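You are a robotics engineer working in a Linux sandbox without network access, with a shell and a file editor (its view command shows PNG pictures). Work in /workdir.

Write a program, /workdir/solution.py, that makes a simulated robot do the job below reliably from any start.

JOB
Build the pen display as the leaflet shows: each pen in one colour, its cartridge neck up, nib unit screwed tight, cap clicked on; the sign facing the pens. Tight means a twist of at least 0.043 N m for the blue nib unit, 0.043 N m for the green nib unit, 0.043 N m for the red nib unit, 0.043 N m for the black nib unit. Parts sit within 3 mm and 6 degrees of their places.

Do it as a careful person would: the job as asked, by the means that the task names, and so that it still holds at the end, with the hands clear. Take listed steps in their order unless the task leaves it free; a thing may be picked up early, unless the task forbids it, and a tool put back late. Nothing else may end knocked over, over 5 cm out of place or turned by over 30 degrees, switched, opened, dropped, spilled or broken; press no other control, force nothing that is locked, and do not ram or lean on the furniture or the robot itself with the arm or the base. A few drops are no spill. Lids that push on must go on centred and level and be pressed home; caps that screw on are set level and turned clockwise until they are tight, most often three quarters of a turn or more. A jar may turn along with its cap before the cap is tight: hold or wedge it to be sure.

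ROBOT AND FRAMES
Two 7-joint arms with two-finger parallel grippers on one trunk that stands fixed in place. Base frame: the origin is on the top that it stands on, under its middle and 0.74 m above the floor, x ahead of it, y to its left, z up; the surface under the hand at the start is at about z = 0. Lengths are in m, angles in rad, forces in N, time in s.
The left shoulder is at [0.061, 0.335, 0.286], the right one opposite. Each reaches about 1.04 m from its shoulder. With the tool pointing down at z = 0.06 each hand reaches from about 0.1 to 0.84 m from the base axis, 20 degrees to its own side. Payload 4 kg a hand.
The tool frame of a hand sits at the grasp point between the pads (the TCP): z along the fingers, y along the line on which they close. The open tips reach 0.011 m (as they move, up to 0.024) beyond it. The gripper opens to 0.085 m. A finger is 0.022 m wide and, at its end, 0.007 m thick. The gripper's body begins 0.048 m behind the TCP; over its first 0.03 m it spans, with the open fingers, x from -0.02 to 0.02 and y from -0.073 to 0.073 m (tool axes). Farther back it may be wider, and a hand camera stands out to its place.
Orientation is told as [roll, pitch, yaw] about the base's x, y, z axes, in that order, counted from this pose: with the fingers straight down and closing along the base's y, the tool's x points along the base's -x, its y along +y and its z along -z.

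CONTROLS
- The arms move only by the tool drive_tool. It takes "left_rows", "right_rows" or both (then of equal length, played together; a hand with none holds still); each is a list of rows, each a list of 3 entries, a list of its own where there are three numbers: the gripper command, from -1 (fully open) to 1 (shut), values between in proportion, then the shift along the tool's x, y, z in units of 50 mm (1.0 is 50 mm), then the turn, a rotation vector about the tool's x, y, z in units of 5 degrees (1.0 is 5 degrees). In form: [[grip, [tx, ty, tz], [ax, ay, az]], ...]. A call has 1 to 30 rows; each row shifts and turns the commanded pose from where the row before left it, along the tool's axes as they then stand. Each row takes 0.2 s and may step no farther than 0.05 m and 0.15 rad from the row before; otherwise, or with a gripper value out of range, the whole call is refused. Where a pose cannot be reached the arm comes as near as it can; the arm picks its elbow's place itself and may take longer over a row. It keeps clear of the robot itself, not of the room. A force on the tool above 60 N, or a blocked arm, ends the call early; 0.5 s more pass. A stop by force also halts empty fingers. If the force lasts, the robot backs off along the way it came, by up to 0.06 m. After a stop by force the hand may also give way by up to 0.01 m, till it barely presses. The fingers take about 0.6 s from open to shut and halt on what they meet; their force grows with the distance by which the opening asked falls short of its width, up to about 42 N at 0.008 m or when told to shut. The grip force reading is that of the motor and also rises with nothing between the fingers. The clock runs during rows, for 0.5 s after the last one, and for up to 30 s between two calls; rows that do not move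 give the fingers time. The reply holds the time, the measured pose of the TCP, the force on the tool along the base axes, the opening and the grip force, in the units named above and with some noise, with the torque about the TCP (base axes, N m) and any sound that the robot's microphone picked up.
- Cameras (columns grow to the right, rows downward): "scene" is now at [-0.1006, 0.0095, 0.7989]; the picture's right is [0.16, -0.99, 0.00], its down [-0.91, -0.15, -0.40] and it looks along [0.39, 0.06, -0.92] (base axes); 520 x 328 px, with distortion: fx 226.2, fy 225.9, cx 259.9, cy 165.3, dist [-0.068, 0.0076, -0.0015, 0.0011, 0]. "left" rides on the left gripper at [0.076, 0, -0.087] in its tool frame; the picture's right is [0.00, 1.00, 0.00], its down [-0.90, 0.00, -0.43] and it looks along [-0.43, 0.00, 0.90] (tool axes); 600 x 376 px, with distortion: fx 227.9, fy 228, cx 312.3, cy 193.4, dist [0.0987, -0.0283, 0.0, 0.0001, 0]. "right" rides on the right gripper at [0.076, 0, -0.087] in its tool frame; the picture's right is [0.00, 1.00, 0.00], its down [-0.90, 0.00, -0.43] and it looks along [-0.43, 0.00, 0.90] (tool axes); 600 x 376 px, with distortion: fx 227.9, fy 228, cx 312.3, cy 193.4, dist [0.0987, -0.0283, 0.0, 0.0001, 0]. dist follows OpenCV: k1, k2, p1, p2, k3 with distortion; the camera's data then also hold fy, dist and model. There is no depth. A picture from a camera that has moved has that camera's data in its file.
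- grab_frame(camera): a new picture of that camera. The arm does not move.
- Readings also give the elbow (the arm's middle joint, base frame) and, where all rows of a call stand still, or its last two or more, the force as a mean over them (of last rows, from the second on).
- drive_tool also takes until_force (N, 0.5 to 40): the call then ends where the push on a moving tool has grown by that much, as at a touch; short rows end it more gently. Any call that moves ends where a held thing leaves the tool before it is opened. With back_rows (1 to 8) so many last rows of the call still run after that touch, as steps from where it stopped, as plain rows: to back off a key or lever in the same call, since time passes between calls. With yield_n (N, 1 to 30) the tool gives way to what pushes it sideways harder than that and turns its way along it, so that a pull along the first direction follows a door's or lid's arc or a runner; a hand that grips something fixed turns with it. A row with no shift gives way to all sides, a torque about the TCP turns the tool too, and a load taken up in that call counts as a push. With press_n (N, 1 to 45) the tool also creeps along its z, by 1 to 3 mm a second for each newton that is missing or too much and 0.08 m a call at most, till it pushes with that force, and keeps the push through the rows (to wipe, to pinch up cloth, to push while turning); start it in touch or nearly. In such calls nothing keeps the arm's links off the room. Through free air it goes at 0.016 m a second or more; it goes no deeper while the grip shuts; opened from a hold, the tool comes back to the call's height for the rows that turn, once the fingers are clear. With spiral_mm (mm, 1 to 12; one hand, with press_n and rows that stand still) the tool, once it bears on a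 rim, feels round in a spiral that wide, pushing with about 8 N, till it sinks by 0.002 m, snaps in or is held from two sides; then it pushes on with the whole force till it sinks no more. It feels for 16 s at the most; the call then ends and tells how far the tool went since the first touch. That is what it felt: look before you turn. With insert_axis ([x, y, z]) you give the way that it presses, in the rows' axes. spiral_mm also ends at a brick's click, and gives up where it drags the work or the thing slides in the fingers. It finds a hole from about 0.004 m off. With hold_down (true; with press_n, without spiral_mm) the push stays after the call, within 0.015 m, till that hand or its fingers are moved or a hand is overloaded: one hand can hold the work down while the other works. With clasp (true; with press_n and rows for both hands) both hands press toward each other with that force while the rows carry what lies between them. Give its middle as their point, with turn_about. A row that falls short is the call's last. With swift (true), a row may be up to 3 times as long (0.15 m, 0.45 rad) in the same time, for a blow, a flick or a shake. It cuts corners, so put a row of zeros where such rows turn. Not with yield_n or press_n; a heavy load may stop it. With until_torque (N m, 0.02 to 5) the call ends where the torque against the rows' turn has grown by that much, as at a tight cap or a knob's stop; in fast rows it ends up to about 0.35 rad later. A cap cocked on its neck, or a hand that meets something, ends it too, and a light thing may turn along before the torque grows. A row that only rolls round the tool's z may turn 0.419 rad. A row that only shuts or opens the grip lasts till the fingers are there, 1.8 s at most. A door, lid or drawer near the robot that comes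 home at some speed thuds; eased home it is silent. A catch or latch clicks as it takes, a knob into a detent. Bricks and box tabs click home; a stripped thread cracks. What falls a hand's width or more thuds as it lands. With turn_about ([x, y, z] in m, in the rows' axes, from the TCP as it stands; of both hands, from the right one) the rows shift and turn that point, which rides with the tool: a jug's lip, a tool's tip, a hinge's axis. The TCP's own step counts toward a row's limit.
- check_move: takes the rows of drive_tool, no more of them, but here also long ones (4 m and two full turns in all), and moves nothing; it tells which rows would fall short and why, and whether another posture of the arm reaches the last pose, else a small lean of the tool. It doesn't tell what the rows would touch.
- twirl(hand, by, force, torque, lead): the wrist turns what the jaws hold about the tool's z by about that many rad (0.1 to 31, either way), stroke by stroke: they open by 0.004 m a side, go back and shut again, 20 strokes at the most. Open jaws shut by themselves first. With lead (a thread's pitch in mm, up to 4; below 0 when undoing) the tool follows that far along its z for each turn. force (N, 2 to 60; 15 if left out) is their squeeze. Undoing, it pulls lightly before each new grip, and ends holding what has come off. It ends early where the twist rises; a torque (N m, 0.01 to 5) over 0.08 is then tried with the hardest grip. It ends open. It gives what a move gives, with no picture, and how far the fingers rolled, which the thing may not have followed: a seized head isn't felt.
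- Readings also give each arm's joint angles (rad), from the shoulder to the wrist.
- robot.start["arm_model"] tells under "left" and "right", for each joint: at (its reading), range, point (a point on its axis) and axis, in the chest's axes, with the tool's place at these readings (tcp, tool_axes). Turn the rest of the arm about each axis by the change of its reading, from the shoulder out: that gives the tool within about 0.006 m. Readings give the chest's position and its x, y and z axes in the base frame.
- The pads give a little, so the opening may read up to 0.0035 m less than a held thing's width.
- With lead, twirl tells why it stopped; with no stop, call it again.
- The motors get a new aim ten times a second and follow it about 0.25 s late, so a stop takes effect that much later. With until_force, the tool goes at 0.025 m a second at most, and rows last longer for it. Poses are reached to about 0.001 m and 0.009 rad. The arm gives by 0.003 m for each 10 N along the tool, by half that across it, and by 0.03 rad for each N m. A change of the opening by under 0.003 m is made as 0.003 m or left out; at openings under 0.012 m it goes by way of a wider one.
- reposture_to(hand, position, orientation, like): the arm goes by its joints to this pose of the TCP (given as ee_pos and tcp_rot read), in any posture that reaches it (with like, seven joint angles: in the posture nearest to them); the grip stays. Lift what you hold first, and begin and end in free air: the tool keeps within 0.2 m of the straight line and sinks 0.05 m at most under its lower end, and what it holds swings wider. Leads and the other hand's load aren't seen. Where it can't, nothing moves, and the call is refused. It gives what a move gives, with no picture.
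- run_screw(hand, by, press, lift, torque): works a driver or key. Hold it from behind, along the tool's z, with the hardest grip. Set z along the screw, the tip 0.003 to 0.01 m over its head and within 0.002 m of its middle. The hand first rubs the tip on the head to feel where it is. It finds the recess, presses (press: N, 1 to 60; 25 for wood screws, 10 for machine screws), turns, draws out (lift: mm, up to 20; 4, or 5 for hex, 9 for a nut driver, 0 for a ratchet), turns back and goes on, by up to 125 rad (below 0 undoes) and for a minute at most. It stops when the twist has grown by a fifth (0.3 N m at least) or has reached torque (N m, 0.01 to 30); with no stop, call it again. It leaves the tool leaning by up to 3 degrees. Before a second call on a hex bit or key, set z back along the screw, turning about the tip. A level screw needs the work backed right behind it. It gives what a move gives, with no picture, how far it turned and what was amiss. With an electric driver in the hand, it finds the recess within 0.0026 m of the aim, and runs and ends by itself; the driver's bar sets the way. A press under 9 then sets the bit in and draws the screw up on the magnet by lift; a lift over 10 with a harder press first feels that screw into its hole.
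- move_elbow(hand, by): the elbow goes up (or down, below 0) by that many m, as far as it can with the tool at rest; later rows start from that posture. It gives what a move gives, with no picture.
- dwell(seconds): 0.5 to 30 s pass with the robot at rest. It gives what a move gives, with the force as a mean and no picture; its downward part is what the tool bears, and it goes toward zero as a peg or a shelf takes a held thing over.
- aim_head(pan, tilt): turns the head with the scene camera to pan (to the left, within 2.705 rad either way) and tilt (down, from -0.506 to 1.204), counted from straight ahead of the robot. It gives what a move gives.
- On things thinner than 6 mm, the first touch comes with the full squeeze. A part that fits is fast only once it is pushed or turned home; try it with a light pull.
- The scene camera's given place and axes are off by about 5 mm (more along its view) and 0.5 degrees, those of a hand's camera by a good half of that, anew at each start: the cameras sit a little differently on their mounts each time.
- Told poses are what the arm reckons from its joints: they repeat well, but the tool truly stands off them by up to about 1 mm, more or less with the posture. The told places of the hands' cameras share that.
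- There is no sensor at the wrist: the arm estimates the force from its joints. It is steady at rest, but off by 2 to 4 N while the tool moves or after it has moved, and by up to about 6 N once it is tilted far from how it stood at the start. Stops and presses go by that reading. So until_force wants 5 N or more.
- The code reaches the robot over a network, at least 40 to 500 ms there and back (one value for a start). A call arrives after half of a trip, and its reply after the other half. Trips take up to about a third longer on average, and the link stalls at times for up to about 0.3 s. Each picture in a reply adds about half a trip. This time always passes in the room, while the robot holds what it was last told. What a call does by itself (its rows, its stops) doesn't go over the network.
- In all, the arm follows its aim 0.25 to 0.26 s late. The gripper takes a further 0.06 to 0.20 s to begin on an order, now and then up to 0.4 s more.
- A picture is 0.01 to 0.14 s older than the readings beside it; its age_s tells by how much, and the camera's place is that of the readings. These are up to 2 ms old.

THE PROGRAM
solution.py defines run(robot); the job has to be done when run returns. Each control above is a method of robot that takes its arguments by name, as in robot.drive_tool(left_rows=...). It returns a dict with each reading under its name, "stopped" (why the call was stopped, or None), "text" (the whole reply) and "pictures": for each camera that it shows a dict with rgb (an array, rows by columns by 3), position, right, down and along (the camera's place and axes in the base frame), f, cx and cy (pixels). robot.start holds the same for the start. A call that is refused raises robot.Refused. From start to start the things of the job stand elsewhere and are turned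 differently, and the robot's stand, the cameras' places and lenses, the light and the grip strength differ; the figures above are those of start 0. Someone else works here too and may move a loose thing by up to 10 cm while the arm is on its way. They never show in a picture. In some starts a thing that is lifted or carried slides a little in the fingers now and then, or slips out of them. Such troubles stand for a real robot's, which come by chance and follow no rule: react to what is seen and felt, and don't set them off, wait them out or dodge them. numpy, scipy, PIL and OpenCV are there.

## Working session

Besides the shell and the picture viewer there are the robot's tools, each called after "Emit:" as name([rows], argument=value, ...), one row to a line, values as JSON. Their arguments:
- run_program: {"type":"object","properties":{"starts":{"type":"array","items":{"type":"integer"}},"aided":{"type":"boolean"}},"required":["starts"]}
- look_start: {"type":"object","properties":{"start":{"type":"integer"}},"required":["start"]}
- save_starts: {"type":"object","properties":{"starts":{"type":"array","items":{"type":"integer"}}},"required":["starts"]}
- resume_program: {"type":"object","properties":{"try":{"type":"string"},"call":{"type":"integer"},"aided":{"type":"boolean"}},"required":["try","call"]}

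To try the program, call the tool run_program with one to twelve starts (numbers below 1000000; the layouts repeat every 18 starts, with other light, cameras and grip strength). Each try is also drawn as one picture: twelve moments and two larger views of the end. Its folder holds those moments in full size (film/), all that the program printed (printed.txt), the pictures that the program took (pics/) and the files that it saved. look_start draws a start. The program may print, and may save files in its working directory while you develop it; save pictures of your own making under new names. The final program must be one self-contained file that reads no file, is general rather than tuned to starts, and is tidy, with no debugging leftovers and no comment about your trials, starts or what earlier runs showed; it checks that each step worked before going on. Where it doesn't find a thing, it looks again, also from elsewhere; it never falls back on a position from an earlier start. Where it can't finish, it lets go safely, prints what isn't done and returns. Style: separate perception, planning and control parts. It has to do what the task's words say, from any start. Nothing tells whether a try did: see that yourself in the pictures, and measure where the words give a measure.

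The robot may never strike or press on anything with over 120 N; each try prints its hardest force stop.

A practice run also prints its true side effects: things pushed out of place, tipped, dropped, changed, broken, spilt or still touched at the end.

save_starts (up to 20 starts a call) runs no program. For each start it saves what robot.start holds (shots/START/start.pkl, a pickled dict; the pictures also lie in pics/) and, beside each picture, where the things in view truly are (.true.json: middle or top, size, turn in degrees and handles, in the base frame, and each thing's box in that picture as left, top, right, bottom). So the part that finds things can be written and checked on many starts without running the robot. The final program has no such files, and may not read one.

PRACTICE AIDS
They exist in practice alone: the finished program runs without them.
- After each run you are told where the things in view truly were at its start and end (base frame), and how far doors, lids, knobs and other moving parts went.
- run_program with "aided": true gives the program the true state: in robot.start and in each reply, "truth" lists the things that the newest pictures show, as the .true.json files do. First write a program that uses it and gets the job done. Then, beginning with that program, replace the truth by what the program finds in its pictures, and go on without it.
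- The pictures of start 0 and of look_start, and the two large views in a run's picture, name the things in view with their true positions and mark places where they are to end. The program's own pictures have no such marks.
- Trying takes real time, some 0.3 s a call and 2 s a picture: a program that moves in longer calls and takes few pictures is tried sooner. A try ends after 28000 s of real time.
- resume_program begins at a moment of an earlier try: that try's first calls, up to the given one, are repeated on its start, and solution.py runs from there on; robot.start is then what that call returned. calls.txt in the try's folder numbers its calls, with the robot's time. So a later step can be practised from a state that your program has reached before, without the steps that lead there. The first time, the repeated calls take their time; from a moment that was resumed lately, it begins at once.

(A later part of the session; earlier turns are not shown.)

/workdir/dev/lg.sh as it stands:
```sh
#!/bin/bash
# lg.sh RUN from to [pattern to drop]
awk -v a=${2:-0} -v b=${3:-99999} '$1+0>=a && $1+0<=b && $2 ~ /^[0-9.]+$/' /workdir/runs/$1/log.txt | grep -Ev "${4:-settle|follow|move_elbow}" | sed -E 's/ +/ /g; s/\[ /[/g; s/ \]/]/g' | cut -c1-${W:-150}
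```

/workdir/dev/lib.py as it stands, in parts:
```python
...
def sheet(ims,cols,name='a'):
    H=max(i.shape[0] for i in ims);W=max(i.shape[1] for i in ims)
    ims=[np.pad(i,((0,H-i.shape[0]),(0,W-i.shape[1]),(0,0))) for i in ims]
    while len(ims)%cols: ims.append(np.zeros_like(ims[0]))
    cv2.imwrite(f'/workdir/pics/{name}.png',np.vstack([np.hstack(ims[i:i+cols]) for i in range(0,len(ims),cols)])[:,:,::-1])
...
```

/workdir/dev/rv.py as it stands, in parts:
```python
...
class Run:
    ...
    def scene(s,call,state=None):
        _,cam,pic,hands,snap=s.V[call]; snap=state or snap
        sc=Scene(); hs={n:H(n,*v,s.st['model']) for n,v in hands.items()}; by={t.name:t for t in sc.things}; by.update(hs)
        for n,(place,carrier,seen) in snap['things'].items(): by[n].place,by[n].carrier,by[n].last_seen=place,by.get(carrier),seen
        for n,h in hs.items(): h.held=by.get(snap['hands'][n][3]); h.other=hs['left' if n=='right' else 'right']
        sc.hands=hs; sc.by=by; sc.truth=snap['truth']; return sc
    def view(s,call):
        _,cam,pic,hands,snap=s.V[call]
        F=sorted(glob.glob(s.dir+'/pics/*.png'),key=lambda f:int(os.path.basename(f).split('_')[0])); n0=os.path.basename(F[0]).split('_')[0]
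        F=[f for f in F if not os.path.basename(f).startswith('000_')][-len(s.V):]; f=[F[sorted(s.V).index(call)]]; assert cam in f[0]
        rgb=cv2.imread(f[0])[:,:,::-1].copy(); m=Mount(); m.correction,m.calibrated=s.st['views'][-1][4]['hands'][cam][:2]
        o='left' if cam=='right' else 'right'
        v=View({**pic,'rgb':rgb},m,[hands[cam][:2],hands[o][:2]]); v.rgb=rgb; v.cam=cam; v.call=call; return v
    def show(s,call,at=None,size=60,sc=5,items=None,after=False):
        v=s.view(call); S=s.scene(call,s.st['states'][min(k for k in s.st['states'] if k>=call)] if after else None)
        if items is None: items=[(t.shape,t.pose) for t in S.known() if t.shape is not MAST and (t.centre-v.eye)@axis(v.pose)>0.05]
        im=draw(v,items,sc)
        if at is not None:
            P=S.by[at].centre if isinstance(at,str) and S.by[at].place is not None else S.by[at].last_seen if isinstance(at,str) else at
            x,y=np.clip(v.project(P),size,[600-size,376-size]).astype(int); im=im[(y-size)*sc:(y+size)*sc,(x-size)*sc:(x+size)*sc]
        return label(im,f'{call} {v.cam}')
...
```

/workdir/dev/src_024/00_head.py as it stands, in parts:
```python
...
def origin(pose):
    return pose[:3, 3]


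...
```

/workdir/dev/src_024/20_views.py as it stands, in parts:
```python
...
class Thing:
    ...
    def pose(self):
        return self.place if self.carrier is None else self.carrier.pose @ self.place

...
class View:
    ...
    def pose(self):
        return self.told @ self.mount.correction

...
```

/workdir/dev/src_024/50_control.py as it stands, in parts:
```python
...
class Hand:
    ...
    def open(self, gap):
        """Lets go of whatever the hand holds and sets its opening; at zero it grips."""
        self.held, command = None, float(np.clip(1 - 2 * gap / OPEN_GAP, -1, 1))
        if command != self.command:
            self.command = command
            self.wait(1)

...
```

```bash
cd /workdir/dev/src; cat 44_grasps*
```

```text
STAND_OFF = 75 * MM                     # from how far a hand comes straight up to a part
STATION = np.array([0.33, 0, 0.26])     # where the hands meet, to look at a part or to pass it on
AMPLE = 4 * MM                          # room beside the fingers beyond which more is no better
BOARD_LEEWAY = 38 * MM                  # how far from its first place the peg board may be left
PEG_GAP = 26 * MM


@dataclass(frozen=True, eq=False)
class Grip:
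    """A way to hold a part: the tool's pose in the part's frame, and a cost for how far it is from the best way."""
    cost: float
    tool: np.ndarray
    width: float
    opening: float

    def tips(self):
        """Points around the ends of the open fingers, in the part's frame."""
        return transform(self.tool, [(x, side * (self.opening / 2 + y), fingertip(self.opening))
                                     for x in np.linspace(-11, 11, 5) * MM for y in (0, 7.5 * MM) for side in (-1, 1)])


@dataclass
class Approach:
    """A pose of a hand at a part, to which it comes along its fingers from a pose that stands off."""
    cost: float
    hand: object
    tool: np.ndarray
    stand_off: np.ndarray


@dataclass
class Grasp(Approach):
    """A grip applied to a part where it is, with the room that the fingers have there."""
    grip: Grip
    room: float


@dataclass
class Drag(Approach):
    """A stroke of the shut fingertips that moves a lying part, by rolling or by pushing it."""
    stroke: np.ndarray
    move: np.ndarray
    rolling: bool


def top_grip(kind, extra=0.0, yaw=0.0, pitch=0.0):
    """The tool's pose over a part's upper end, the fingers closing along a direction, and the width that they meet."""
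    height = kind.top_grip + extra
    width = kind.width(height, kind.length)
    tips = pose_along(Z * height, -Z, heading(yaw + np.pi / 2)) @ turn(Y * pitch)
    return tips @ shift(-Z * fingertip(width)), width


def yaws_of(kind):
    """The turns about its axis at which a part presents itself alike to the fingers."""
    return np.linspace(0, 2 * np.pi, kind.flats or 12, endpoint=False)


def upright_in_hand(place):
    """Whether a part at a place in the fingers points its lower end away from the hand."""
    return axis(place)[2] < -np.cos(42 * DEG) and abs(axis(place)[1]) < 0.25


def takeover(kind, place, gap):
    """The other hand's pose, in the holding tool's frame, for taking a part by its upper end; None without room."""
    holder = [Thing('gripper', gripper(round(gap / MM)), np.eye(4)), Thing('wrist', WRIST, np.eye(4))]
    for extra in np.array([0, 2, 4, 6]) * MM:
        tool, width = top_grip(kind, extra, np.pi / 2)
        tool = pose_along(origin(place), axis(place), Y) @ tool
        poses = [tool @ shift(-Z * back) for back in (0, 0.02)]
        points = np.vstack([swept(poses, tool_points(round(width / MM) + more, True)) for more in (0, 14)])
        if clearance(points, holder, 2.5 * MM) > 2.4 * MM:
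            return tool
    return None


@functools.cache
def top_grips(kind):
    """The ways to take a part by its upper end. Leaning ones serve where an upright hand can't reach."""
    return [Grip(extra / 4 + abs(pitch) / 12 + (spare < 12), *top_grip(kind, extra * MM, yaw, pitch * DEG),
                 kind.width(kind.top_grip, kind.length) + spare * MM)
            for extra, yaw, pitch, spare in itertools.product((0, 4), yaws_of(kind), range(-36, 37, 12), (14, 8))]


@functools.cache
def side_grips(kind):
    """The ways to pinch a part from the side, its frame's x pointing down. The best leave its upper end free."""
    grips, best = [], min(kind.top_grip - 14 * MM, kind.length / 2)
    heights = best + np.array([0, -3, -6, -10, -16, 3, 8, 14, 20, 27]) * MM
    for height, pitch, depth, flip in itertools.product(heights, (0, 15, -15, 30, -30), (6, 3.5, 1.5), (1, -1)):
        width = kind.width(height - 11 * MM, height + 11 * MM)
        if not -3 * MM < height < kind.length - 3 * MM or (depth == 1.5) != (width < 8 * MM) or width < 6 * MM:
            continue
        tool = (pose_along(Z * height, X, flip * Z) @ turn(Y * pitch * DEG)
                @ shift(Z * (depth * MM - fingertip(width))))
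        blocking = takeover(kind, inverse(shift(Z * 2 * MM) @ tool), width) is None
        cost = abs(height - best) / (10 * MM) + abs(pitch) / 20 + (depth == 3.5) + 6 * blocking
        for roll, spare, aside in itertools.product((0, 15, -15, 30, -30), (16, 11, 7), (0, 2.5, -2.5)):
            if spare > 7 or not aside:
                grips.append(Grip(cost + abs(roll) / 15 + (16 - spare) / 6 + abs(aside) / 3,
                                  turn(Z * roll * DEG) @ tool @ shift(Y * aside * MM), width, width + spare * MM))
    return grips


def crowding(room):
    """The cost of leaving the fingers little room."""
    return 0.5 * ((AMPLE - room) / MM) ** 2


def rough_grasps(kind, pose, things, most=np.inf):
    """Grips on a part, judged by the room at the fingertips alone: least cost, own cost, grip and tool pose."""
    frames = [(pose, top_grips(kind))]
    if axis(pose)[2] < 0.8 and kind is not SIGN:
        frames.append((pose_along(origin(pose), axis(pose), -Z), side_grips(kind)))
    options = []
    for frame, grips in frames:
        grips = [grip for grip in grips if grip.cost < most]
        tools, tips = frame @ [grip.tool for grip in grips], transform(frame, [grip.tips for grip in grips])
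        rooms = clearances(tips.reshape(-1, 3), things, AMPLE).reshape(len(grips), -1).min(1)
        rooms = np.minimum(rooms, tips[..., 2].min(1) + 1.5 * MM)
        tilts = np.arccos(np.clip(-tools[:, 2, 2], -1, 1)) / DEG
        costs = [grip.cost for grip in grips] + np.maximum(tilts - 15, 0) / 15
        options += [(costs[i] + crowding(rooms[i]), costs[i], grips[i], tools[i])
                    for i in np.flatnonzero((rooms > 0) & (tilts < 50))]
    return sorted(options, key=lambda option: option[0])


def room_for(tool, grip, things):
    """How far the fingers stay from other things as they come in and close."""
    wide, shut = (tool_points(round(gap / MM), True) for gap in (grip.opening, grip.width))
    room = AMPLE
    for points, back in ((wide, 0), (shut, 0), (wide, 0.012), (wide, 0.03), (wide, 0.05)):
        points = transform(tool @ shift(-Z * back), points)
        room = clearance(points, things, min(room, points[:, 2].min() + 1.5 * MM))
        if room < 0:
            break
    return room


def column(hand):
    """The base and the upper arm of a parked hand, as an obstacle."""
    return Thing('column', COLUMN, shift(hand.arm.shoulder * [1, 1, 0]))


def stand_off(hand, tool, gap, things):
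    """The nearest pose behind a tool's pose that is free enough to travel to; None if there is none."""
    body = tool_points(round(gap / MM), False)
    if clearance(transform(tool, body), [column(hand.other)], MARGIN) < MARGIN:
        return None
    for back in STAND_OFF + np.arange(4) * 25 * MM:
        pose = tool @ shift(-Z * back)
        room = clearance(transform(pose, body), things + [column(hand.other)], MARGIN)
        if room < 2 * MM or hand.arm.ease(pose) < 0:
            break
        if room == MARGIN:
            return pose
    return None


def effort(hand, tool):
    """The cost of working at a pose with a hand, which should keep to its own side and off the other arm's base."""
    apart = np.linalg.norm((origin(tool) - hand.other.arm.shoulder)[:2])
    return awkwardness(hand, tool) + 20 * max(-hand.side * origin(tool)[1], 0) + 100 * max(0.16 - apart, 0)


def repeats(tool, tried):
    """How often a pose much like this one has been tried."""
    return sum(np.abs(tool - other)[:3, :3].max() < 0.2 and distance(tool, other) < 8 * MM for other in tried)


def bar(found):
    """The cost that an approach has to beat to be among the best few."""
    return found[5].cost if len(found) > 5 else np.inf


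def seat_yaws(kind):
    return [0.0] if kind is SIGN else yaws_of(kind)


def can_seat(hand, kind, seat, place):
    """Whether a hand can bring a part at a place in its fingers to a seat."""
    return any(awkwardness(hand, seat @ turn(Z * yaw) @ inverse(place)) < np.inf for yaw in seat_yaws(kind))


def plan_grasps(hands, part, seat, things, tried=()):
    """The best few ways to pick a part up on its way to a seat, the best first."""
    kind, found = part.kind, []
    near = [thing for thing in things if np.linalg.norm(thing.centre - part.centre) < thing.shape.radius + 0.3]
    takers = [hand.other for hand in hands if can_seat(hand.other, kind, seat, inverse(top_grip(kind)[0]))]
    for least, cost, grip, tool in rough_grasps(kind, part.pose, near):
        if least > bar(found):
            break
        able = [hand for hand in hands if least + effort(hand, tool) < bar(found)]
        if not able or (room := room_for(tool, grip, near)) < 0:
            continue
        for hand in able:
            if (outer := stand_off(hand, tool, grip.opening, near + [part])) is not None:
                place = inverse(grip.tool)
                direct = can_seat(hand, kind, seat, place) if upright_in_hand(place) else hand.other in takers
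                total = cost + crowding(room) + effort(hand, tool) + 3 * repeats(tool, tried) + 8 * (not direct)
                found.append(Grasp(total, hand, tool, outer, grip, room))
        found.sort(key=lambda grasp: grasp.cost)
    return found[:12]


def gripped(place, kind, gap, sense=1):
    """A part's place once the fingers have closed and turned its flats to them.

    A barrel that keeps the fingers wider than its flats do sits turned between them, in one sense or the other.
    """
    place = pose_along(origin(place) * [1, 0, 1], axis(place) * [1, 0, 1], Y if place[1, 0] > 0 else -Y)
    twist = np.interp(gap / MM, [17.4, 18.2, 19, 19.3], [0, 9, 16, 30]) * DEG if kind is BARREL else 0
    return place @ turn(Z * sense * twist)


def drag_moves(hands, part, things):
    """Level shifts along or across a lying part that lead, by one or two, to where it is easier to grasp."""
    def slides(start, line, lengths):
        for way in (line, -line):
            for length in range(4, lengths[-1] + 1, 4):
                if clearance(body + start + length * MM * way, things, AMPLE) < leeway:
                    break
                if length in lengths:
                    yield length * MM * way

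    def cost_after(*moves):
        least = np.inf
        for cost, _, _, tool in rough_grasps(part.kind, shift(sum(moves)) @ part.pose, things, 2.5)[:12]:
            if cost + 1 < least:
                least = min(least, cost + min(effort(hand, tool) for hand in hands))
        return least + sum(2 + np.linalg.norm(move) / (30 * MM) for move in moves)

    body = transform(part.pose, part.shape.hull(4 * MM))
    body = body[body[:, 2] > body[:, 2].min() + 5 * MM]
    leeway, options = min(clearance(body, things, AMPLE), 0) - 0.7 * MM, []
    yaw = np.arctan2(axis(part.pose)[1], axis(part.pose)[0])
    lengths = ((12, 20, 32, 48, 68, 96), (8, 12, 16, 24, 36, 52))
    for quarter, askew in ((0, 0), (0, 12), (0, -12), (1, 0), (1, 20), (1, -20)):
        first, second = (heading(yaw + angle * DEG) for angle in (90 * quarter + askew, 90 - 90 * quarter))
        for move in slides(0, first, lengths[quarter]):
            cost = cost_after(move)
            if cost > 8:
                cost = min([cost] + [cost_after(move, more) for more in slides(move, second, lengths[1 - quarter])])
            options.append((cost + abs(askew) / 12, move))
    return sorted((option for option in options if option[0] < np.inf), key=lambda option: option[0])


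class Face:
    """The end of the shut fingers, turned for a stroke: its frame has x ahead and z down, and leans away."""

    def __init__(self, ahead, quarter, lean, sway):
        self.cost = lean / 20 + abs(sway) / 15
        self.frame = pose_along(np.zeros(3), -Z, ahead) @ turn(-Y * lean * DEG) @ turn(X * sway * DEG)
        self.tool = self.frame @ turn(Z * quarter * 90 * DEG) @ shift(-Z * fingertip(0))
        self.half_length, half_width = np.roll([11 * MM, 7.5 * MM], quarter)
        self.lowest = -np.sign(self.frame[2, 1].round(3)) * half_width


def rolls(part, move, face):
    """Ways to roll a part sideways under the fingertips, as far as their end is long: cost, tool, stroke and move."""
    low, high, radius, *_ = max(part.kind.profile, key=lambda section: section[2] + (section[1] - section[0]) / 20)
    ahead, (forward, sideways, _) = unit(move), face.frame[:3, :3].T
    middle = transform(part.pose, Z * (low + high) / 2 * MM)
    contact = middle + radius * MM * unit(np.cross(forward, np.cross(Z, ahead)))
    for length, aside in itertools.product(np.array([19, 13, 9, 5]) * MM, np.array([0, 5, -5]) * MM):
        if length < 2 * face.half_length and abs(ahead @ axis(part.pose)) < 0.1:
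            rolled = min(length - 1 * MM, np.linalg.norm(move))
            place = contact + (face.half_length - length) * forward + (aside - face.lowest) * sideways
            yield (abs(aside) / (8 * MM) + 3 * (np.linalg.norm(move) / rolled - 1), shift(place) @ face.tool,
                   rolled * (ahead + forward), rolled * ahead)


def lead(points, ahead, part):
    """How far some points can go in a direction before the first of them meets a part."""
    local = inverse(part.pose)
    return 100 * (part.shape.cast(transform(local, part.centre - 100 * ahead), transform(local, points))[1].min() - 1)


def pushes(part, move, face):
    """Ways to push a part from behind with the fingertips: cost, tool, stroke and move.

    A push is the better, the less the place of the contact depends on the fingers' exact height.
    """
    ahead, fingers = unit(move), tool_points(0, True)
    fingers = transform(face.tool, fingers[fingers[:, 2] > 0])
    top = transform(part.pose, part.shape.hull(2 * MM))[:, 2].max()
    for depth, aside in itertools.product((14, 11, 8, 6), (0, 3, -3, 6, -6)):
        place = part.centre - 0.08 * ahead + aside * MM * np.cross(Z, ahead)
        place[2] = max(top - depth * MM, 3 * MM) - fingers[:, 2].min()
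        soonest, latest = (lead(fingers + place + rise * MM * Z, ahead, part) for rise in (-1, 3))
        if latest < min(soonest + 12 * MM, 0.1):
            cost = abs(aside) / 4 + (14 - depth) / 4 + (latest - soonest) / (4 * MM)
            tool = shift(place + (soonest - 2.5 * MM) * ahead) @ face.tool
            yield cost, tool, move + (latest - soonest + 3.5 * MM) * ahead, move


def room_along(tool, stroke, sinking, things):
    """How far the shut fingers stay from other things as they come in, make a stroke and leave."""
    room, points = AMPLE, tool_points(0, True)
    for depths, group in (((sinking,), points[points[:, 2] > -25 * MM][::3]), ((sinking, -0.02, -0.05), points)):
        poses = [shift(share * stroke) @ tool @ shift(Z * depth) for depth in depths for share in np.linspace(0, 1, 5)]
        if room > 0:
            room = clearance(swept(poses, group), things, room)
    return room


def plan_drags(hands, part, things, tried):
    """The best few ways to bring a hemmed-in part into the open, the best first."""
    near = [thing for thing in things if np.linalg.norm(thing.centre - part.centre) < thing.shape.radius + 0.35]
    options, found = [], []
    for later, wanted in drag_moves(hands, part, near)[:12]:
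        for turns in itertools.product(range(4), (0, 20, 35), (0, 12, -12, 25, -25)):
            face = Face(unit(wanted), *turns)
            options += [(later + face.cost + effort(hand, shift(part.centre) @ face.tool), hand, wanted, face)
                        for hand in hands]
    for least, hand, wanted, face in sorted(options, key=lambda option: option[0]):
        if least >= bar(found):
            break
        ways = [(*way, method is rolls) for method in (pushes, rolls) for way in method(part, wanted, face)]
        for cost, tool, stroke, move, rolling in ways:
            cost += least + 3 * repeats(tool, tried)
            if cost < bar(found) and (room := room_along(tool, stroke, 2 * MM * rolling, near)) > 0.5 * MM:
                outers = [stand_off(hand, end, 0, near) for end in (tool, shift(stroke) @ tool)]
                if all(outer is not None for outer in outers) and hand.arm.ease(shift(stroke) @ tool) > 0:
                    found.append(Drag(cost + crowding(room) / 2, hand, tool, outers[0], stroke, move, rolling))
                    found.sort(key=lambda drag: drag.cost)
    return found[:8]


def rides(part, board):
    """Whether a part rests on the peg board, and so moves with it."""
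    return board.clearance(np.array([[*part.centre[:2], BOARD_TOP / 2]]))[0] < 0


def board_moves(part, board, home, things):
    """Shifts that take the peg board away from a part, the most helpful first.

    They leave the board near its home, and shove no other part into a corner.
    """
    def gap(body, move):
        return min(board.clearance(body - move).min(), 0.05)

    fixed, options = [thing for thing in things if thing.kind is None], []
    own, *lying = [transform(thing.pose, thing.shape.hull(4 * MM)) for thing in [part] + things
                   if thing.kind and not rides(thing, board)]
    outline = transform(board.pose, BOARD.hull(8 * MM))
    leeway = min(clearance(outline, fixed, 8 * MM), 5 * MM)
    for angle, length in itertools.product(np.arange(0, 360, 22.5) * DEG, (20, 30, 40)):
        move = heading(yaw_of(board.pose) + angle) * length * MM
        shoved = [body + move for body in lying if gap(body, move) < min(gap(body, 0), 3 * MM) - 1 * MM]
        if (np.linalg.norm(origin(board.pose) + move - origin(home)) < BOARD_LEEWAY
                and gap(own, move) > gap(own, 0) + 12 * MM
                and clearance(np.vstack([outline + move / 2, outline + move]), fixed, 8 * MM) >= leeway
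                and all(clearance(body, fixed, 0.02) == 0.02 for body in shoved)):
            options.append((12 * MM * len(shoved) - gap(own, move), move))
    return [move for _, move in sorted(options, key=lambda option: option[0])]


def plan_board_shifts(hands, part, board, home, things):
    """Ways to slide the peg board, by one of its pegs, away from a part that lies beside it; the best first."""
    grip, found = Grip(0, np.eye(4), PEG_WIDTH + 2 * AMPLE, PEG_GAP), []
    staying = [thing for thing in things + [part] if not (thing.kind and rides(thing, board))]
    moves = board_moves(part, board, home, things + [column(hand) for hand in hands])
    for (rank, move), peg, yaw in itertools.product(enumerate(moves[:3]), np.vstack(ROWS), yaws_of(BARREL)):
        top = transform(board.pose, peg + (BOARD_TOP + 4 * MM) * Z)
        tool = pose_along(top, -Z, heading(yaw)) @ shift(-Z * fingertip(PEG_WIDTH))
        cost = rank + np.linalg.norm(np.cross(top - origin(board.pose), unit(move))) / (30 * MM)
        hand = min(hands, key=lambda hand: effort(hand, tool))
        cost += max(effort(hand, end) for end in (tool, shift(move) @ tool))
        if (cost < bar(found) and room_for(tool, grip, things + [part, board]) > 2.5 * MM
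                and all(room_for(shift(share * move) @ tool, grip, staying) > 2.5 * MM for share in (0.5, 1))
                and (outer := stand_off(hand, tool, PEG_GAP, things)) is not None):
            found.append(Drag(cost, hand, tool, outer, move, move, False))
            found.sort(key=lambda drag: drag.cost)
    return found[:8]


def showing(hand):
    """The pose in which a hand holds its part out at the station for the other hand's camera."""
    return pose_along(STATION, [0, -hand.side, -1], X) @ shift(-origin(hand.held.place))


def offering(hand):
    """The pose in which a hand that holds a part from the side points it at the other hand."""
    place = hand.held.place
    lean = np.arccos(-axis(place)[2]) / 2
    inward = np.array([0, -hand.side * np.sin(lean), -np.cos(lean)])
    return pose_along(STATION, inward, np.sign(axis(place)[0]) * Z) @ shift(-origin(place))


def corner_first(seat, side, tilt, across, along, height):
    """A pose of the sign that is tilted about a lower corner and shifted from its seat; in degrees and millimetres."""
    corner = side * Y * SIGN.shape(*SIGN.colours).high[1]
    return (seat @ shift(corner + np.array([across, side * along, height]) * MM) @ turn(-side * X * tilt * DEG)
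            @ shift(-corner))


def seatings(hands, kind, seat, place, opening, things):
    """The hands, and the turns about its axis, with which a part at a place in the fingers can be brought to a seat."""
    options = []
    for hand, yaw in itertools.product(hands, seat_yaws(kind)):
        tool = seat @ turn(Z * yaw) @ inverse(place)
        room = clearance(transform(tool, tool_points(round(opening / MM), True)), things, 20 * MM)
        cost = max(awkwardness(hand, shift(Z * rise) @ tool) for rise in (0, 0.08)) + (20 - room / MM) / 8
        if room > 2 * MM and cost < np.inf:
            options.append((cost + 5 * distance(hand.pose, tool), hand, yaw))
    return [option[1:] for option in sorted(options, key=lambda option: option[0])]


def free_places(hand, things):
    """Poses of the tool that bring its part to rest on a clear bit of the table, the nearest first."""
    part = hand.held
    along = Z if upright_in_hand(part.place) else X
    level = pose_along(np.zeros(3), along, Y) @ inverse(pose_along(origin(part.place), axis(part.place), Y))
    level = level if level[2, 2] < 0 else turn(X * np.pi) @ level
    hull = transform(level @ part.place, part.shape.hull(4 * MM))
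    level = shift(-np.r_[hull.mean(0)[:2], hull[:, 2].min()]) @ level
    spots = np.mgrid[0.16:0.45:0.02, -0.5:0.51:0.02, :1].reshape(3, -1).T
    room = clearances(spots + 5 * MM * Z, things, 0.075)
    ease = np.array([hand.arm.ease(pose_along(spot, -Z, X)) for spot in spots])
    costs = np.linalg.norm(spots - origin(hand.pose), axis=1) + 20 * (0.075 - room) + 10 * np.maximum(0.04 - ease, 0)
    tools = [shift(spot) @ turn(Z * yaw) @ level for spot in spots[np.argsort(costs)[:24:3]] for yaw in yaws_of(BARREL)]
    body = np.vstack([tool_points(round(hand.gap / MM) + 12, False), transform(part.place, part.shape.hull(4 * MM))])
    return [tool for tool in tools
            if awkwardness(hand, tool) < 2 and clearance(transform(tool, body), things, 0.01) > 0.005]
```

```bash
cd /workdir; W=170 dev/lg.sh 024_start110 330 520
```

```text
 331 469.5 shut 6.80 6.80 [0.01 0.87 0.97]
 332 471.0 == green cartridge 2
 339 479.6 inspect green cartridge 0.74 d[0.91 -0.25 -1.37] r[0.05 -0.61 0.] at [330.08 25.99 286.72] tilt 45
 343 483.8 inspect2 0.53 d[0. -0.07 -0.01] r[0.74 0. 0.] d[-0.35 0. -0.18] r[-0. 0.09 0.]
 349 491.7 barrel 0.65 [-0.43 -0.52 -0.01]
 349 491.7 hover left [-0.91 -1.53 -0.03]
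 349 491.7 own view 0.52 [-0.29 0.79] d[-0.6 -0.24 -0.23] r[0.3 -0.07 -0.02]
 354 501.4 lowered green cartridge [0. 0. 0.] [0.31 0.09 4.57]
 356 503.8 == red cartridge 1
 361 508.6 confirm red cartridge True at [233.1 104.92 42.13] tilt 1
 362 508.6 take red cartridge left 0.00 4.00 0.00 20.80
 368 516.7 shut 6.80 6.80 [0.13 0.07 -0.72]
 369 518.4 == red cartridge 2
 375 526.7 inspect red cartridge 0.27 d[10.97 -0.36 -11.67] r[-0.02 21.9 0.01] at [325.59 32.91 290.78] tilt 49
 379 532.2 inspect2 0.26 d[-0. 0.57 -0.] r[-0.21 0. 0.09] d[0.01 0. 1.25] r[-0.04 -0.03 -0.09]
 379 532.2 PRINT Setback: there was no way to the place of the red cartridge.
 379 532.2 == red cartridge 3
 387 543.5 inspect red cartridge 0.31 d[-13.48 0.01 -8.7] r[-0.07 -5.2 0.04] at [305.57 30.26 291.54] tilt 48
 391 549.7 inspect2 0.04 d[-0. 0.84 -0.] r[-0.06 0. 0.02] d[-0.04 0. 0.68] r[-0. -0.04 -0.02]
 391 549.7 PRINT Setback: there was no way to the place of the red cartridge.
 391 549.7 == red cartridge 4
 394 554.2 ! right reposture_to []
 397 560.3 ! left reposture_to []
 403 568.0 inspect red cartridge 0.34 d[-4.77 -0.07 -6.46] r[-0.09 -2.34 0.03] at [316.84 29.21 290.73] tilt 47
 407 573.5 inspect2 0.16 d[-0. -1.42 0.] r[0. -0. 0.] d[0.23 2.82 0.14] r[-4.36 0.08 0.02]
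 413 580.9 barrel 0.84 [-0.08 -0.42 -0.02]
 413 580.9 hover left [-0.98 -0.46 0.09]
 413 580.9 own view 0.02 [-0.27 -2.41] d[2.3 -0.21 -0.54] r[-0.44 3.21 0.02]
 419 588.0 inspect red cartridge 0.34 d[-1.46 0.25 -5.96] r[-0.05 0.25 0.01] at [320.11 28.44 289.39] tilt 47
 423 593.4 inspect2 0.08 d[0. -3.72 0.] r[0. 0. 0.] d[-0.13 1.77 2.17] r[-3.09 -0.14 0.03]
 429 600.9 barrel 0.88 [0.02 -0.39 -0.01]
 429 600.9 hover left [0.3 0.16 -0.32]
 429 600.9 own view 0.00 [0.2 -4.9] d[4.06 0.12 -0.13] r[-0.4 1.53 0.02]
 435 607.9 inspect red cartridge 0.34 d[-0.7 0.24 -7.5] r[-0.03 0.22 0.01] at [321.14 29.43 290.18] tilt 47
 439 613.4 inspect2 0.24 d[0. 0.15 0.] r[0. 0. 0.] d[-0.17 -2.92 1.78] r[6.59 -0.1 -0.05]
 439 613.4 PRINT Setback: there was no way to the place of the red cartridge.
 439 613.4 == red cartridge 5
 447 624.8 inspect red cartridge 0.34 d[-1.33 -0.27 -8.15] r[-0.13 -0.91 0.04] at [319.91 30.32 290.89] tilt 47
 451 630.3 inspect2 0.10 d[-0. -2.67 -0.] r[0.77 0. -0.19] d[-0.08 -0. 1.44] r[0.05 -0.07 0.19]
 451 630.3 PRINT Setback: there was no way to the place of the red cartridge.
 451 630.3 == red cartridge 6
 459 641.5 inspect red cartridge 0.35 d[-2.35 0.1 -6.9] r[-0.08 -0.37 0.03] at [318.07 29.8 289.76] tilt 47
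 463 646.8 inspect2 -0.03 d[0. 0. 0.] r[0. 0. 0.] d[-0. 0. 0.] r[-0. 0. -0.]
 463 646.8 PRINT Setback: there was no way to the place of the red cartridge.
 463 646.8 == red cartridge 7
 472 663.1 == blue cartridge 1
 476 666.5 confirm blue cartridge True at [232.26 155.59 42.11] tilt 0
 477 666.5 take blue cartridge left 0.56 4.00 0.00 20.80
 483 674.4 shut 6.80 6.80 [-0.27 -0.34 0.27]
 484 675.9 == blue cartridge 2
 490 684.6 inspect blue cartridge 0.81 d[0.06 -0.16 -1.49] r[0.05 -0.51 0.] at [330.12 27.38 285.31] tilt 45
 494 688.9 inspect2 0.53 d[0. -0.43 -0.01] r[1.17 -0. 0.01] d[0.05 0. -0.25] r[0. 0.05 -0.01]
 500 696.7 barrel 0.54 [-0.35 -0.3 0.]
 500 696.7 hover left [0.16 -0.25 0.25]
 500 696.7 own view 0.51 [0.05 0.95] d[-0.74 0.04 -0.25] r[0.12 0.12 -0.02]
 505 707.3 lowered blue cartridge [0. 0. 0.] [0.6 -0.09 3.88]
 507 709.6 == black cartridge 1
 512 715.2 confirm black cartridge True at [231.95 204.65 42.1] tilt 0
 513 715.2 take black cartridge left 1.14 4.00 1.00 20.80
 519 724.0 shut 6.80 6.80 [0.21 0.14 0.7]
 520 725.5 == black cartridge 2
```

```bash
cd /workdir; cat dev/rv.py; cat dev/prelude.py
```

```text
"""run viewer helpers"""
exec(open('/workdir/dev/lib.py').read())
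class H:
    def can_follow(s,p): return True
    def __init__(s,name,pose,gap,joints,model):
        s.name,s.pose,s.gap,s.joints=name,pose,gap,joints; s.side=1 if name=='left' else -1; s.held=None
        s.arm=Arm(model['arm_model'][name],np.array(model['chest position'])); s.home=pose_along([.33,s.side*.3,.36],-Z,X)
class Run:
    def __init__(s,name):
        s.dir=f'/workdir/runs/{name}'; s.st=pickle.load(open(s.dir+'/state.pkl','rb')); s.V={v[0]:v for v in s.st['views']}
    def scene(s,call,state=None):
        _,cam,pic,hands,snap=s.V[call]; snap=state or snap
        sc=Scene(); hs={n:H(n,*v,s.st['model']) for n,v in hands.items()}; by={t.name:t for t in sc.things}; by.update(hs)
        for n,(place,carrier,seen) in snap['things'].items(): by[n].place,by[n].carrier,by[n].last_seen=place,by.get(carrier),seen
        for n,h in hs.items(): h.held=by.get(snap['hands'][n][3]); h.other=hs['left' if n=='right' else 'right']
        sc.hands=hs; sc.by=by; sc.truth=snap['truth']; return sc
    def view(s,call):
        _,cam,pic,hands,snap=s.V[call]
        F=sorted(glob.glob(s.dir+'/pics/*.png'),key=lambda f:int(os.path.basename(f).split('_')[0])); n0=os.path.basename(F[0]).split('_')[0]
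        F=[f for f in F if not os.path.basename(f).startswith('000_')][-len(s.V):]; f=[F[sorted(s.V).index(call)]]; assert cam in f[0]
        rgb=cv2.imread(f[0])[:,:,::-1].copy(); m=Mount(); m.correction,m.calibrated=s.st['views'][-1][4]['hands'][cam][:2]
        o='left' if cam=='right' else 'right'
        v=View({**pic,'rgb':rgb},m,[hands[cam][:2],hands[o][:2]]); v.rgb=rgb; v.cam=cam; v.call=call; return v
    def show(s,call,at=None,size=60,sc=5,items=None,after=False):
        v=s.view(call); S=s.scene(call,s.st['states'][min(k for k in s.st['states'] if k>=call)] if after else None)
        if items is None: items=[(t.shape,t.pose) for t in S.known() if t.shape is not MAST and (t.centre-v.eye)@axis(v.pose)>0.05]
        im=draw(v,items,sc)
        if at is not None:
            P=S.by[at].centre if isinstance(at,str) and S.by[at].place is not None else S.by[at].last_seen if isinstance(at,str) else at
            x,y=np.clip(v.project(P),size,[600-size,376-size]).astype(int); im=im[(y-size)*sc:(y+size)*sc,(x-size)*sc:(x+size)*sc]
        return label(im,f'{call} {v.cam}')
if __name__=='__main__' and len(sys.argv)>2 and sys.argv[0].endswith('rv.py'):
    r=Run(sys.argv[1]); at=None if sys.argv[2]=='-' else sys.argv[2]; calls=[int(a) for a in sys.argv[3:]]
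    calls=[min(r.V,key=lambda k:(abs(k-c),k)) for c in calls]
    sheet([r.show(c,at,sc=4,size=55) if at else r.show(c,sc=1 if len(calls)>4 else 2 if len(calls)<3 else 1) for c in calls],4 if at else 3 if len(calls)>2 else 1)

# ---------------------------------------------------------------- development hooks
import pickle, time, os, traceback
np.set_printoptions(suppress=True, precision=2, linewidth=200)
cv2.setNumThreads(1)
LOG = open('log.txt', 'w'); DEVS = dict(calls=0, t=0.0, truth={}, views=[], states={}, job=None, t0=time.time())
KN = {BARREL: 'pen barrel', CARTRIDGE: 'ink cartridge', NIB: 'nib unit', CAP: 'pen cap', BOTTLE: 'ink bottle'}
def note(*a):
    LOG.write(f"{DEVS['calls']:4d} {DEVS['t']:6.1f} " + ' '.join(f'{x:.2f}' if isinstance(x, (float, np.floating)) else str(x) for x in a) + '\n'); LOG.flush()
_print = print
def print(*a):
    note("PRINT", *a)
    if not a[0].startswith("Setback"): _print(*a)
def tname(p): return 'pen sign' if p.kind is SIGN else p.colour + ' ' + KN[p.kind]
def part_error(part, pose):
    t = DEVS['truth'].get(tname(part)); c = transform(pose, part.shape.centre)
    return f'at {c * 1000} tilt {angle_between(axis(pose), Z) / DEG:.0f}' + (f" err {(c - t['centre']) * 1000} tt {t['tilt']}" if t else '')
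def place_change(a, b):
    return f'd{(origin(b) - origin(a)) / MM} r{rotation_of(b @ inverse(a)) / DEG}'
def note_reply(hand, control, reply):
    extra = [l for l in reply['text'].split('\n') if 'heard' in l or 'out of reach' in l]
    st = reply['stopped']
    if extra or control in ('reposture_to', 'move_elbow') or (st and 'as much as was asked' not in st and 'twist' not in st):
        note('  !', hand.name, control, (st or '')[:160], [e[-110:] for e in extra], *([hand.joints, hand.other.joints] if 'reach' in str(extra) and control == 'drive_tool' else []))
def snapshot(job):
    sc = job.scene
    return dict(things={t.name: (t.place, getattr(t.carrier, 'name', None), t.last_seen) for t in sc.things},
                hands={h.name: (h.mount.correction, h.mount.calibrated, h.command, h.held and h.held.name) for h in job.worker.hands},
                stage={p.name: v for p, v in job.stage.items()}, tried={p.name: list(v) for p, v in job.worker.tried.items()}, clicked=[p.name for p in job.worker.clicked], delivered=[p.name for p in sc.delivered], home=job.worker.board_home, truth=dict(DEVS['truth']))
def restore(job, st):
    by = {t.name: t for t in job.scene.things}; by.update({h.name: h for h in job.worker.hands})
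    for n, (place, carrier, seen) in st['things'].items():
        by[n].place, by[n].carrier, by[n].last_seen = place, by.get(carrier), seen
    for n, (c, cal, cmd, held) in st['hands'].items():
        h = by[n]; h.mount.correction, h.mount.calibrated, h.command, h.held = c, cal, cmd, by.get(held)
    job.stage.update({by[n]: v for n, v in (st.get('stage') or {**dict.fromkeys(st['fastened'], FASTENED), **dict.fromkeys(st['done'], DONE)}).items()}); job.worker.tried.update({by[n]: v for n, v in st.get('tried', {}).items()}); DEVS['truth'].update(st['truth'])
    job.worker.unseen = []; job.worker.board_home = st.get('home', job.scene.board.pose)
    job.worker.clicked = {by[n] for n in st.get('clicked', ())}; job.scene.delivered = {by[n] for n in st.get('delivered', ())}
def dump():
    pickle.dump({k: DEVS[k] for k in ('views', 'states', 'model')}, open('state.pkl', 'wb'))
def checkpoint(job):
    DEVS['states'][DEVS['calls']] = snapshot(job); dump()
    if STOP and STOP(job): raise SystemExit
def resumed(job):
    DEVS['job'] = job
    if RESUME:
        restore(job, pickle.load(open(RESUME[0], 'rb'))['states'][RESUME[1]]); DEVS['calls'] = RESUME[1]
    return bool(RESUME)
class watched:
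    def __init__(self, robot):
        self.robot, self.start, self.Refused = robot, dict(robot.start), robot.Refused
        if RESUME:
            m = pickle.load(open(RESUME[0], 'rb'))['model']
            for k in m: self.start.setdefault(k, m[k])
        DEVS['model'] = {k: v for k, v in self.start.items() if k not in ('pictures', 'truth')}
    def __getattr__(self, name):
        def call(**k):
            r = getattr(self.robot, name)(**k); DEVS['calls'] += 1; DEVS['t'] = r.get('time_s', DEVS['t'])
            for t in r.get('truth', ()): DEVS['truth'][t['name']] = t
            if name == 'grab_frame':
                job = DEVS['job']; pic = {a: b for a, b in r['pictures'][k['camera']].items() if a != 'rgb'}
                DEVS['views'].append((DEVS['calls'], k['camera'], pic, {h.name: (h.pose, h.gap, h.joints) for h in job.worker.hands}, snapshot(job)))
            return r
        return call
_run = run
def run(robot):
    try: _run(robot)
    except SystemExit: pass
    except Exception: note(traceback.format_exc()); raise
    finally: dump(); note('real', time.time() - DEVS['t0'], 'cpu', time.process_time())
```

```bash
cd /workdir; export OMP_NUM_THREADS=1 OPENBLAS_NUM_THREADS=1; cat > /tmp/v1.py <<'E'
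exec(open('/workdir/dev/rv.py').read().split("if __name__")[0])
r=Run('024_start110')
ims=[]
for c in (375,379,387,413):
    c=min(r.V,key=lambda k:abs(k-c))
    v=r.view(c); S=r.scene(c); P=origin(S.hands['left'].pose)
    ims.append(r.show(c,P,size=55,sc=4,items=[]))
for c in (375,379,387,413):
    c=min(r.V,key=lambda k:abs(k-c))
    v=r.view(c); S=r.scene(c); P=origin(S.hands['left'].pose)
    nxt=min(k for k in r.V if k>c)
    pl=r.V[nxt][4]['things']['red cartridge'][0]
    ims.append(r.show(c,P,size=55,sc=4,items=[(S.by['red cartridge'].shape,S.hands['left'].pose@pl)]))
sheet(ims,4)
E
python /tmp/v1.py; cat dev/src/28_scene.py
```

```text
FACING_ROBOT = np.arange(-130, -49, 2) * DEG
LEAST_MATCH = {STAND: 0.36, LEAFLET: 0.45, RACK: 0.45, BOARD: 0.4, TRAY: 0.12}
ANY_HEIGHT, IN_HOLE, LEANING_IN_SEAT = slack(8, 4, 0.3, 3), slack(0.6, 0.2, 0.4, 1), slack(2, 1, 3, 1)


class Scene:
    """What is known of the things on the table. A part that the stand carries is in its place in the display."""

    def __init__(self):
        self.stand, self.leaflet, self.rack, self.board, self.tray = self.furniture = [
            Thing('stand', STAND), Thing('leaflet', LEAFLET), Thing('rack', RACK), Thing('peg board', BOARD),
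            Thing('tray', TRAY)]
        self.parts = [Thing(f'{colour} {kind.name}', kind.shape(colour), kind=kind, colour=colour)
                      for kind in LEAFLET_STEPS for colour in kind.colours]
        self.things = self.furniture + self.parts + [Thing('mast', MAST, np.eye(4))]
        self.delivered = set()                              # the parts that were ever brought to their seats
        self.doubts = {part: [] for part in self.parts}     # where each part was sought in vain

    def known(self, *besides):
        return [thing for thing in self.things if thing.place is not None and thing not in besides]

    def loose(self):
        """The parts that are known to lie or stand about."""
        return [part for part in self.parts if part.place is not None and part.carrier is None]

    def part(self, kind, colour):
        return next(part for part in self.parts if part.kind is kind and part.colour == colour)

    def seat(self, part):
        """Where a part belongs. A pen is built up on its barrel, as that stands in its hole."""
        if part.kind in (CARTRIDGE, NIB, CAP):
            barrel = self.part(BARREL, part.colour)
            foot = barrel.pose if barrel.carrier is self.stand else self.seat(barrel)
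            return foot @ shift(Z * (part.kind.seat - STAND_FLOOR))
        if part.kind is SIGN:
            return self.stand.pose @ shift(SIGN_SLOT + STAND_FLOOR * Z) @ turn(-90 * DEG * Z)
        return self.stand.pose @ shift({**PEN_HOLES, **INK_WELLS}[part.colour] + STAND_FLOOR * Z)

    def find_furniture(self, things, views):
        """Looks for pieces of furniture anywhere in the views, or near where they were; True if all are found."""
        options, others = {}, [other for other in self.known(*things) if other in self.furniture]
        for thing in things:
            yaws = np.arange(0, 360, 3) * DEG if thing is self.stand else FACING_ROBOT
            options[thing] = [(pose, score - LEAST_MATCH[thing.shape], None)
                              for pose, score in match_marks(views, thing.shape, yaws, 12)
                              if (thing.place is None or distance(pose, thing.pose) < 0.16)
                              and not any(overlap(thing, pose, other, other.pose) for other in others)]
        found = share_out(options, 0)
        for thing, (pose, *_) in found.items():
            note('furniture', thing.name, _[0], origin(pose) / MM, yaw_of(pose) / DEG)  # DEV
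            thing.put(fit(views, thing.shape, pose, ON_TABLE, self.known(thing))[0])
        return len(found) == len(things)

    def follow(self, thing, views):
        """Corrects the pose of a piece of furniture by new views; False if they don't show it."""
        others, sigmas = self.known(thing), ANY_HEIGHT if thing is self.stand else ON_TABLE
        level = on_table(thing.pose)
        pose, agreeing = fit(views, thing.shape, level, sigmas, others, (5, 3, 2, 1.5, 1.5))
        if agreeing < 0.5 and self.find_furniture([thing], views):
            pose, agreeing = fit(views, thing.shape, thing.pose, sigmas, others)
        note('follow', thing.name, agreeing, (origin(pose) - origin(level)) / MM)  # DEV
        if agreeing >= 0.5:
            thing.put(pose)
        return agreeing >= 0.5

    def follow_barrel(self, colour, view):
        """Corrects how a barrel stands in its hole."""
        barrel = self.part(BARREL, colour)
        pose, agreeing = fit([view], barrel.shape, self.seat(barrel), IN_HOLE, self.known(barrel), (2.5, 1.5, 1.5))
        note('barrel', agreeing, (transform(pose, 0.086 * Z) - transform(self.seat(barrel), 0.086 * Z)) / MM)  # DEV
        barrel.put(pose if agreeing > 0.5 else self.seat(barrel), self.stand)

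    def calibrate(self, mount, views):
        """Calibrates a camera on the stand, as seen from near and from afar; False unless enough views agree."""
        others = self.known(self.stand)
        for reaches in ((10, 8, 6, 4, 2.5, 1.5, 1.5), (4, 2.5, 1.5, 1.5)):
            expected, sightings = on_table(self.stand.pose), {}
            for view in views:
                if view.mount is mount and view.sees(transform(expected, STAND.edges[0]), others).mean() > 0.55:
                    seen, agreeing = fit([view], STAND, expected, slack(8, 6, 0.4, 3), others, reaches)
                    if agreeing > 0.7:
                        sightings[view] = sighting(view, seen, expected, others)
            correction, pose, agreeing = reconcile(mount, expected, sightings)
            note('calibrate', len(sightings), agreeing, origin(correction) / MM, rotation_of(correction) / DEG)  # DEV
            if agreeing < 4:
                return False
            mount.correction, mount.calibrated = correction, True
            self.stand.put(pose)
        return True

    def usual_places(self, part):
        """The poses in which such a part is kept, or was last put, each with what carries it there."""
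        on_rack = {SIGN: [shift(RACK_SLOT + RACK_FLOOR * Z) @ turn(side * 90 * DEG * Z) for side in (-1, 1)],
                   BARREL: [shift(hole + RACK_FLOOR * Z) for hole in ROWS[0]],
                   CARTRIDGE: [shift(hole + RACK_FLOOR * Z) for hole in ROWS[1]]}
        places = [(self.rack.pose @ place, self.rack) for place in on_rack.get(part.kind, ())]
        if part.kind is CAP:
            places += [(self.board.pose @ shift(peg + BOARD_TOP * Z), None) for row in ROWS for peg in row]
        if part in self.delivered:
            places.append((self.seat(part), self.stand))
        return places

    def usual_matches(self, part, views, others):
        """How well the views show a part in each of its usual places: pose, score and carrier."""
        for pose, carrier in self.usual_places(part):
            near = views_of_spot(views, transform(pose, part.kind.length * Z), others)
            if len(near) > 1 and not any(overlap(part, pose, other, other.pose) for other in others
                                         if other.kind and other.carrier is not self.stand):
                yield *weighed(near, part, pose, STANDING, others, (3, 2, 1.5)), carrier
                if carrier is self.rack and part.kind is not SIGN and part.last_seen is not None:
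                    yield *match_leaning(near, part, pose, others), carrier

    def credible(self, part, pose, score, carrier=None):
        """A match, marked down where the part was sought in vain and where print or a hole would mimic it."""
        centre = transform(pose, part.shape.centre)
        printed = self.leaflet.clearance(centre[None])[0] < centre[2] / 2
        hole = not carrier and axis(pose)[2] > 0.9 and self.stand.clearance(origin(pose)[None] - 5 * MM * Z)[0] < 0
        in_vain = sum(np.linalg.norm(centre - place) < 12 * MM for place in self.doubts[part])
        return pose, score - 0.06 * in_vain - 0.3 * (printed or hole), carrier

    def doubt(self, part):
        """Forgets where a part is, and notes that it wasn't to be had there."""
        part.put(None)
        self.doubts[part].append(part.last_seen)

    def find(self, parts, views, anywhere=True):
        """Looks for parts in their usual places and, if asked, all over. Black comes last: shadows mimic it."""
        for part in parts:
            part.put(None)
        for colour in (*INKS, *SIGN.colours, *PENS):
            others = self.known()
            options = {part: [self.credible(part, *match) for match in self.usual_matches(part, views, others)]
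                       for part in parts if part.colour == colour}
            found = share_out(options, FAINT)
            for spot in self.spots(views, colour) if anywhere and options and SIGN.colours != (colour,) else ():
                if len(found) == len(options) and min(match[1] for match in found.values()) > CLEAR:
                    break
                near = views_of_spot(views, spot, others)
                for part, matches in options.items() if len(near) > 1 else ():
                    matches.append(self.credible(part, *match_part(near, part, spot, others)))
                found = share_out(options, FAINT)
            for part, (pose, _, carrier) in found.items():
                note('found', part.name, _, part_error(part, pose))  # DEV
                part.put(pose, carrier)

    def spots(self, views, colour):
        """Where parts of a colour may be. Black ones are also sought by their gold bands."""
        if colour != 'black':
            return colour_spots(views, colour, self.known(), 8)
        black, gold = (colour_spots(views, name, self.known(), 16) for name in ('black', 'gold'))
        return np.vstack([black[:6], gold[:6], black[6:]])

    def confirm(self, part, views):
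        """Corrects the pose of a part by near views; forgets it and gives False if the last one doesn't show it.

        A racked part counts as there while its rack is: seen from above, glints hide its colour. A single view
        can't tell depth, so it only serves to refine a pose.
        """
        others = self.known(part)
        if part.carrier:
            pose = fit(views, part.shape, part.pose, STANDING, others)[0]
            there = fit(views, RACK, self.rack.pose, ON_TABLE, self.known(self.rack), (1.5,))[1] > 0.7
            note('confirm', part.name, there, part_error(part, pose))  # DEV
        else:
            pose, score = (match_part(views, part, part.centre, others) if len(views) > 1 else
                           weighed(views, part, part.pose, LYING, others, (4, 2.5, 1.5)))
            centre = transform(pose, part.shape.centre)
            moved = np.linalg.norm(centre - part.centre) > 6 * MM
            if moved and len(views) > 1:
                pose, score = max((pose, score), match_part(views, part, centre, others), key=lambda match: match[1])
            shown = evidence(views[-1:], part.shape, pose, others, 0.3) > 0.15
            there = shown and score > (DISTINCT if moved else FAINT)
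            note('confirm', part.name, len(views), score, there, part_error(part, pose))  # DEV
        if there:
            part.put(pose, part.carrier)
        else:
            self.doubt(part)
        return there

    def review(self, centre, views, besides, radius=0.09):
        """Brings up to date what lies around a place that the views show."""
        for thing in (self.stand, self.rack, self.board):
            if thing.place is not None and thing.clearance(centre[None])[0] < radius / 2:
                self.follow(thing, views)
        moved = []
        for part in self.loose():
            others = self.known(part)
            if part is not besides and np.linalg.norm(part.centre - centre) < radius and all(
                    view.sees(part.centre[None], others)[0] for view in views):
                if weighed(views, part, part.pose, LYING, others)[1] < 0.2:
                    moved.append(part)
        self.find(moved, views)

    def shows_seated(self, part, views):
        """Whether the views show a part at its seat, where it may lean a little."""
        others = self.known(part)
        for lean in (0, 2.5, -2.5):
            start = self.seat(part) @ turn(Y * lean * DEG)
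            pose = fit(views, part.shape, start, LEANING_IN_SEAT, others, (6, 4, 2.5, 1.5, 1.5))[0]
            note('seated', part.name, evidence(views, part.shape, pose, others, 0.25), origin(inverse(self.seat(part)) @ pose) / MM, angle_between(axis(pose), Z) / DEG)  # DEV
            if evidence(views, part.shape, pose, others, 0.25) > FAINT:
                return True
        return False


IN_FINGERS = np.array([3 * MM, 0.5 * MM, 3 * MM, 0.4 * DEG, 8 * DEG, 0.5 * DEG])
ACROSS_FINGERS = np.array([0.5 * MM, 2 * MM, 1 * MM, 4 * DEG, 0.5 * DEG, 0.5 * DEG])
PADS = 15 * MM * Z
# The ways in which a part may have slid, swung or been taken end for end, each with a cost; the likeliest first.
SLIPS = sorted([(abs(x) / 200 + abs(z) / 300 + abs(pitch) / 400, np.array([x * MM, 0, z * MM, 0, pitch * DEG, 0]))
                for x in (0, 5, -5) for z in (0, 5, -5, 10, -10, 16) for pitch in (0, 6, -6, 12, -12, 20, -20, 30, -30)]
               + [(0.12, np.array([x * MM, 0, 0, 0, np.pi, 0])) for x in range(-24, 25, 6)], key=lambda slip: slip[0])


def centred(place, kind):
    """A place in the fingers as their grip makes it: midway between the pads and, unless clearly askew, along them."""
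    along = axis(place) if abs(axis(place)[1]) > 2.5 * DEG and not kind.flats else axis(place) * [1, 0, 1]
    length = (PADS - origin(place)) @ axis(place)
    pads = (origin(place) + length * axis(place)) * [1, 0, 1]
    return pose_along(pads - length * unit(along), along, place[:3, 0])


def fit_held(view, tool, part, sigmas, slips=SLIPS):
    """A part's place in the fingers and its score, from a view and the tool's pose. Slips are tried at their cost."""
    best = (part.place, -1.0)
    for cost, slip in slips:
        if best[1] > 0.65 - cost:
            break
        start = nudged(part.place, PADS, slip)
        place, agreeing = fit([view], part.shape, start, sigmas, (), (6, 4, 2.5, 1.5, 1.5), [tool])
        whole = evidence([view], part.shape, tool @ place, least_seen=0.15)
        ends = evidence([view], part.shape, tool @ place, least_seen=0.02, crosswise=0.6)
        score = agreeing ** 2 if part.kind is SIGN else (whole + ends) / 2
        best = max(best, (place, score - cost), key=lambda match: match[1])
    return best


def confirm_held(part, view):
    """Corrects a part's sideways place in the fingers by the hand's own camera; False if it seems to have slid."""
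    tool = part.carrier.pose
    place = fit([view], part.shape, part.place, IN_FINGERS * [1, 2, 0.2, 3, 1, 1], (), (5, 3, 2, 1.5), [tool])[0]
    seen, expected = (view.project(transform(pose, part.shape.pieces[0].bottom)) for pose in (tool @ place, part.pose))
    across_end = seen[seen[:, 1].argmin()] + [[0, 1.5], [0, -1.5]]
    end = max(-np.diff(sample(view.likeness(material), across_end))[0] for material in part.shape.materials[:2])
    note('own view', softened(end), (seen - expected).mean(0), place_change(part.place, place))  # DEV
    if np.abs((seen - expected).mean(0)).max() > 3 or part.colour in PENS and softened(end) < 0.2:
        return False
    part.place = shift((origin(place) - origin(part.place)) * Y) @ part.place
    return True
```

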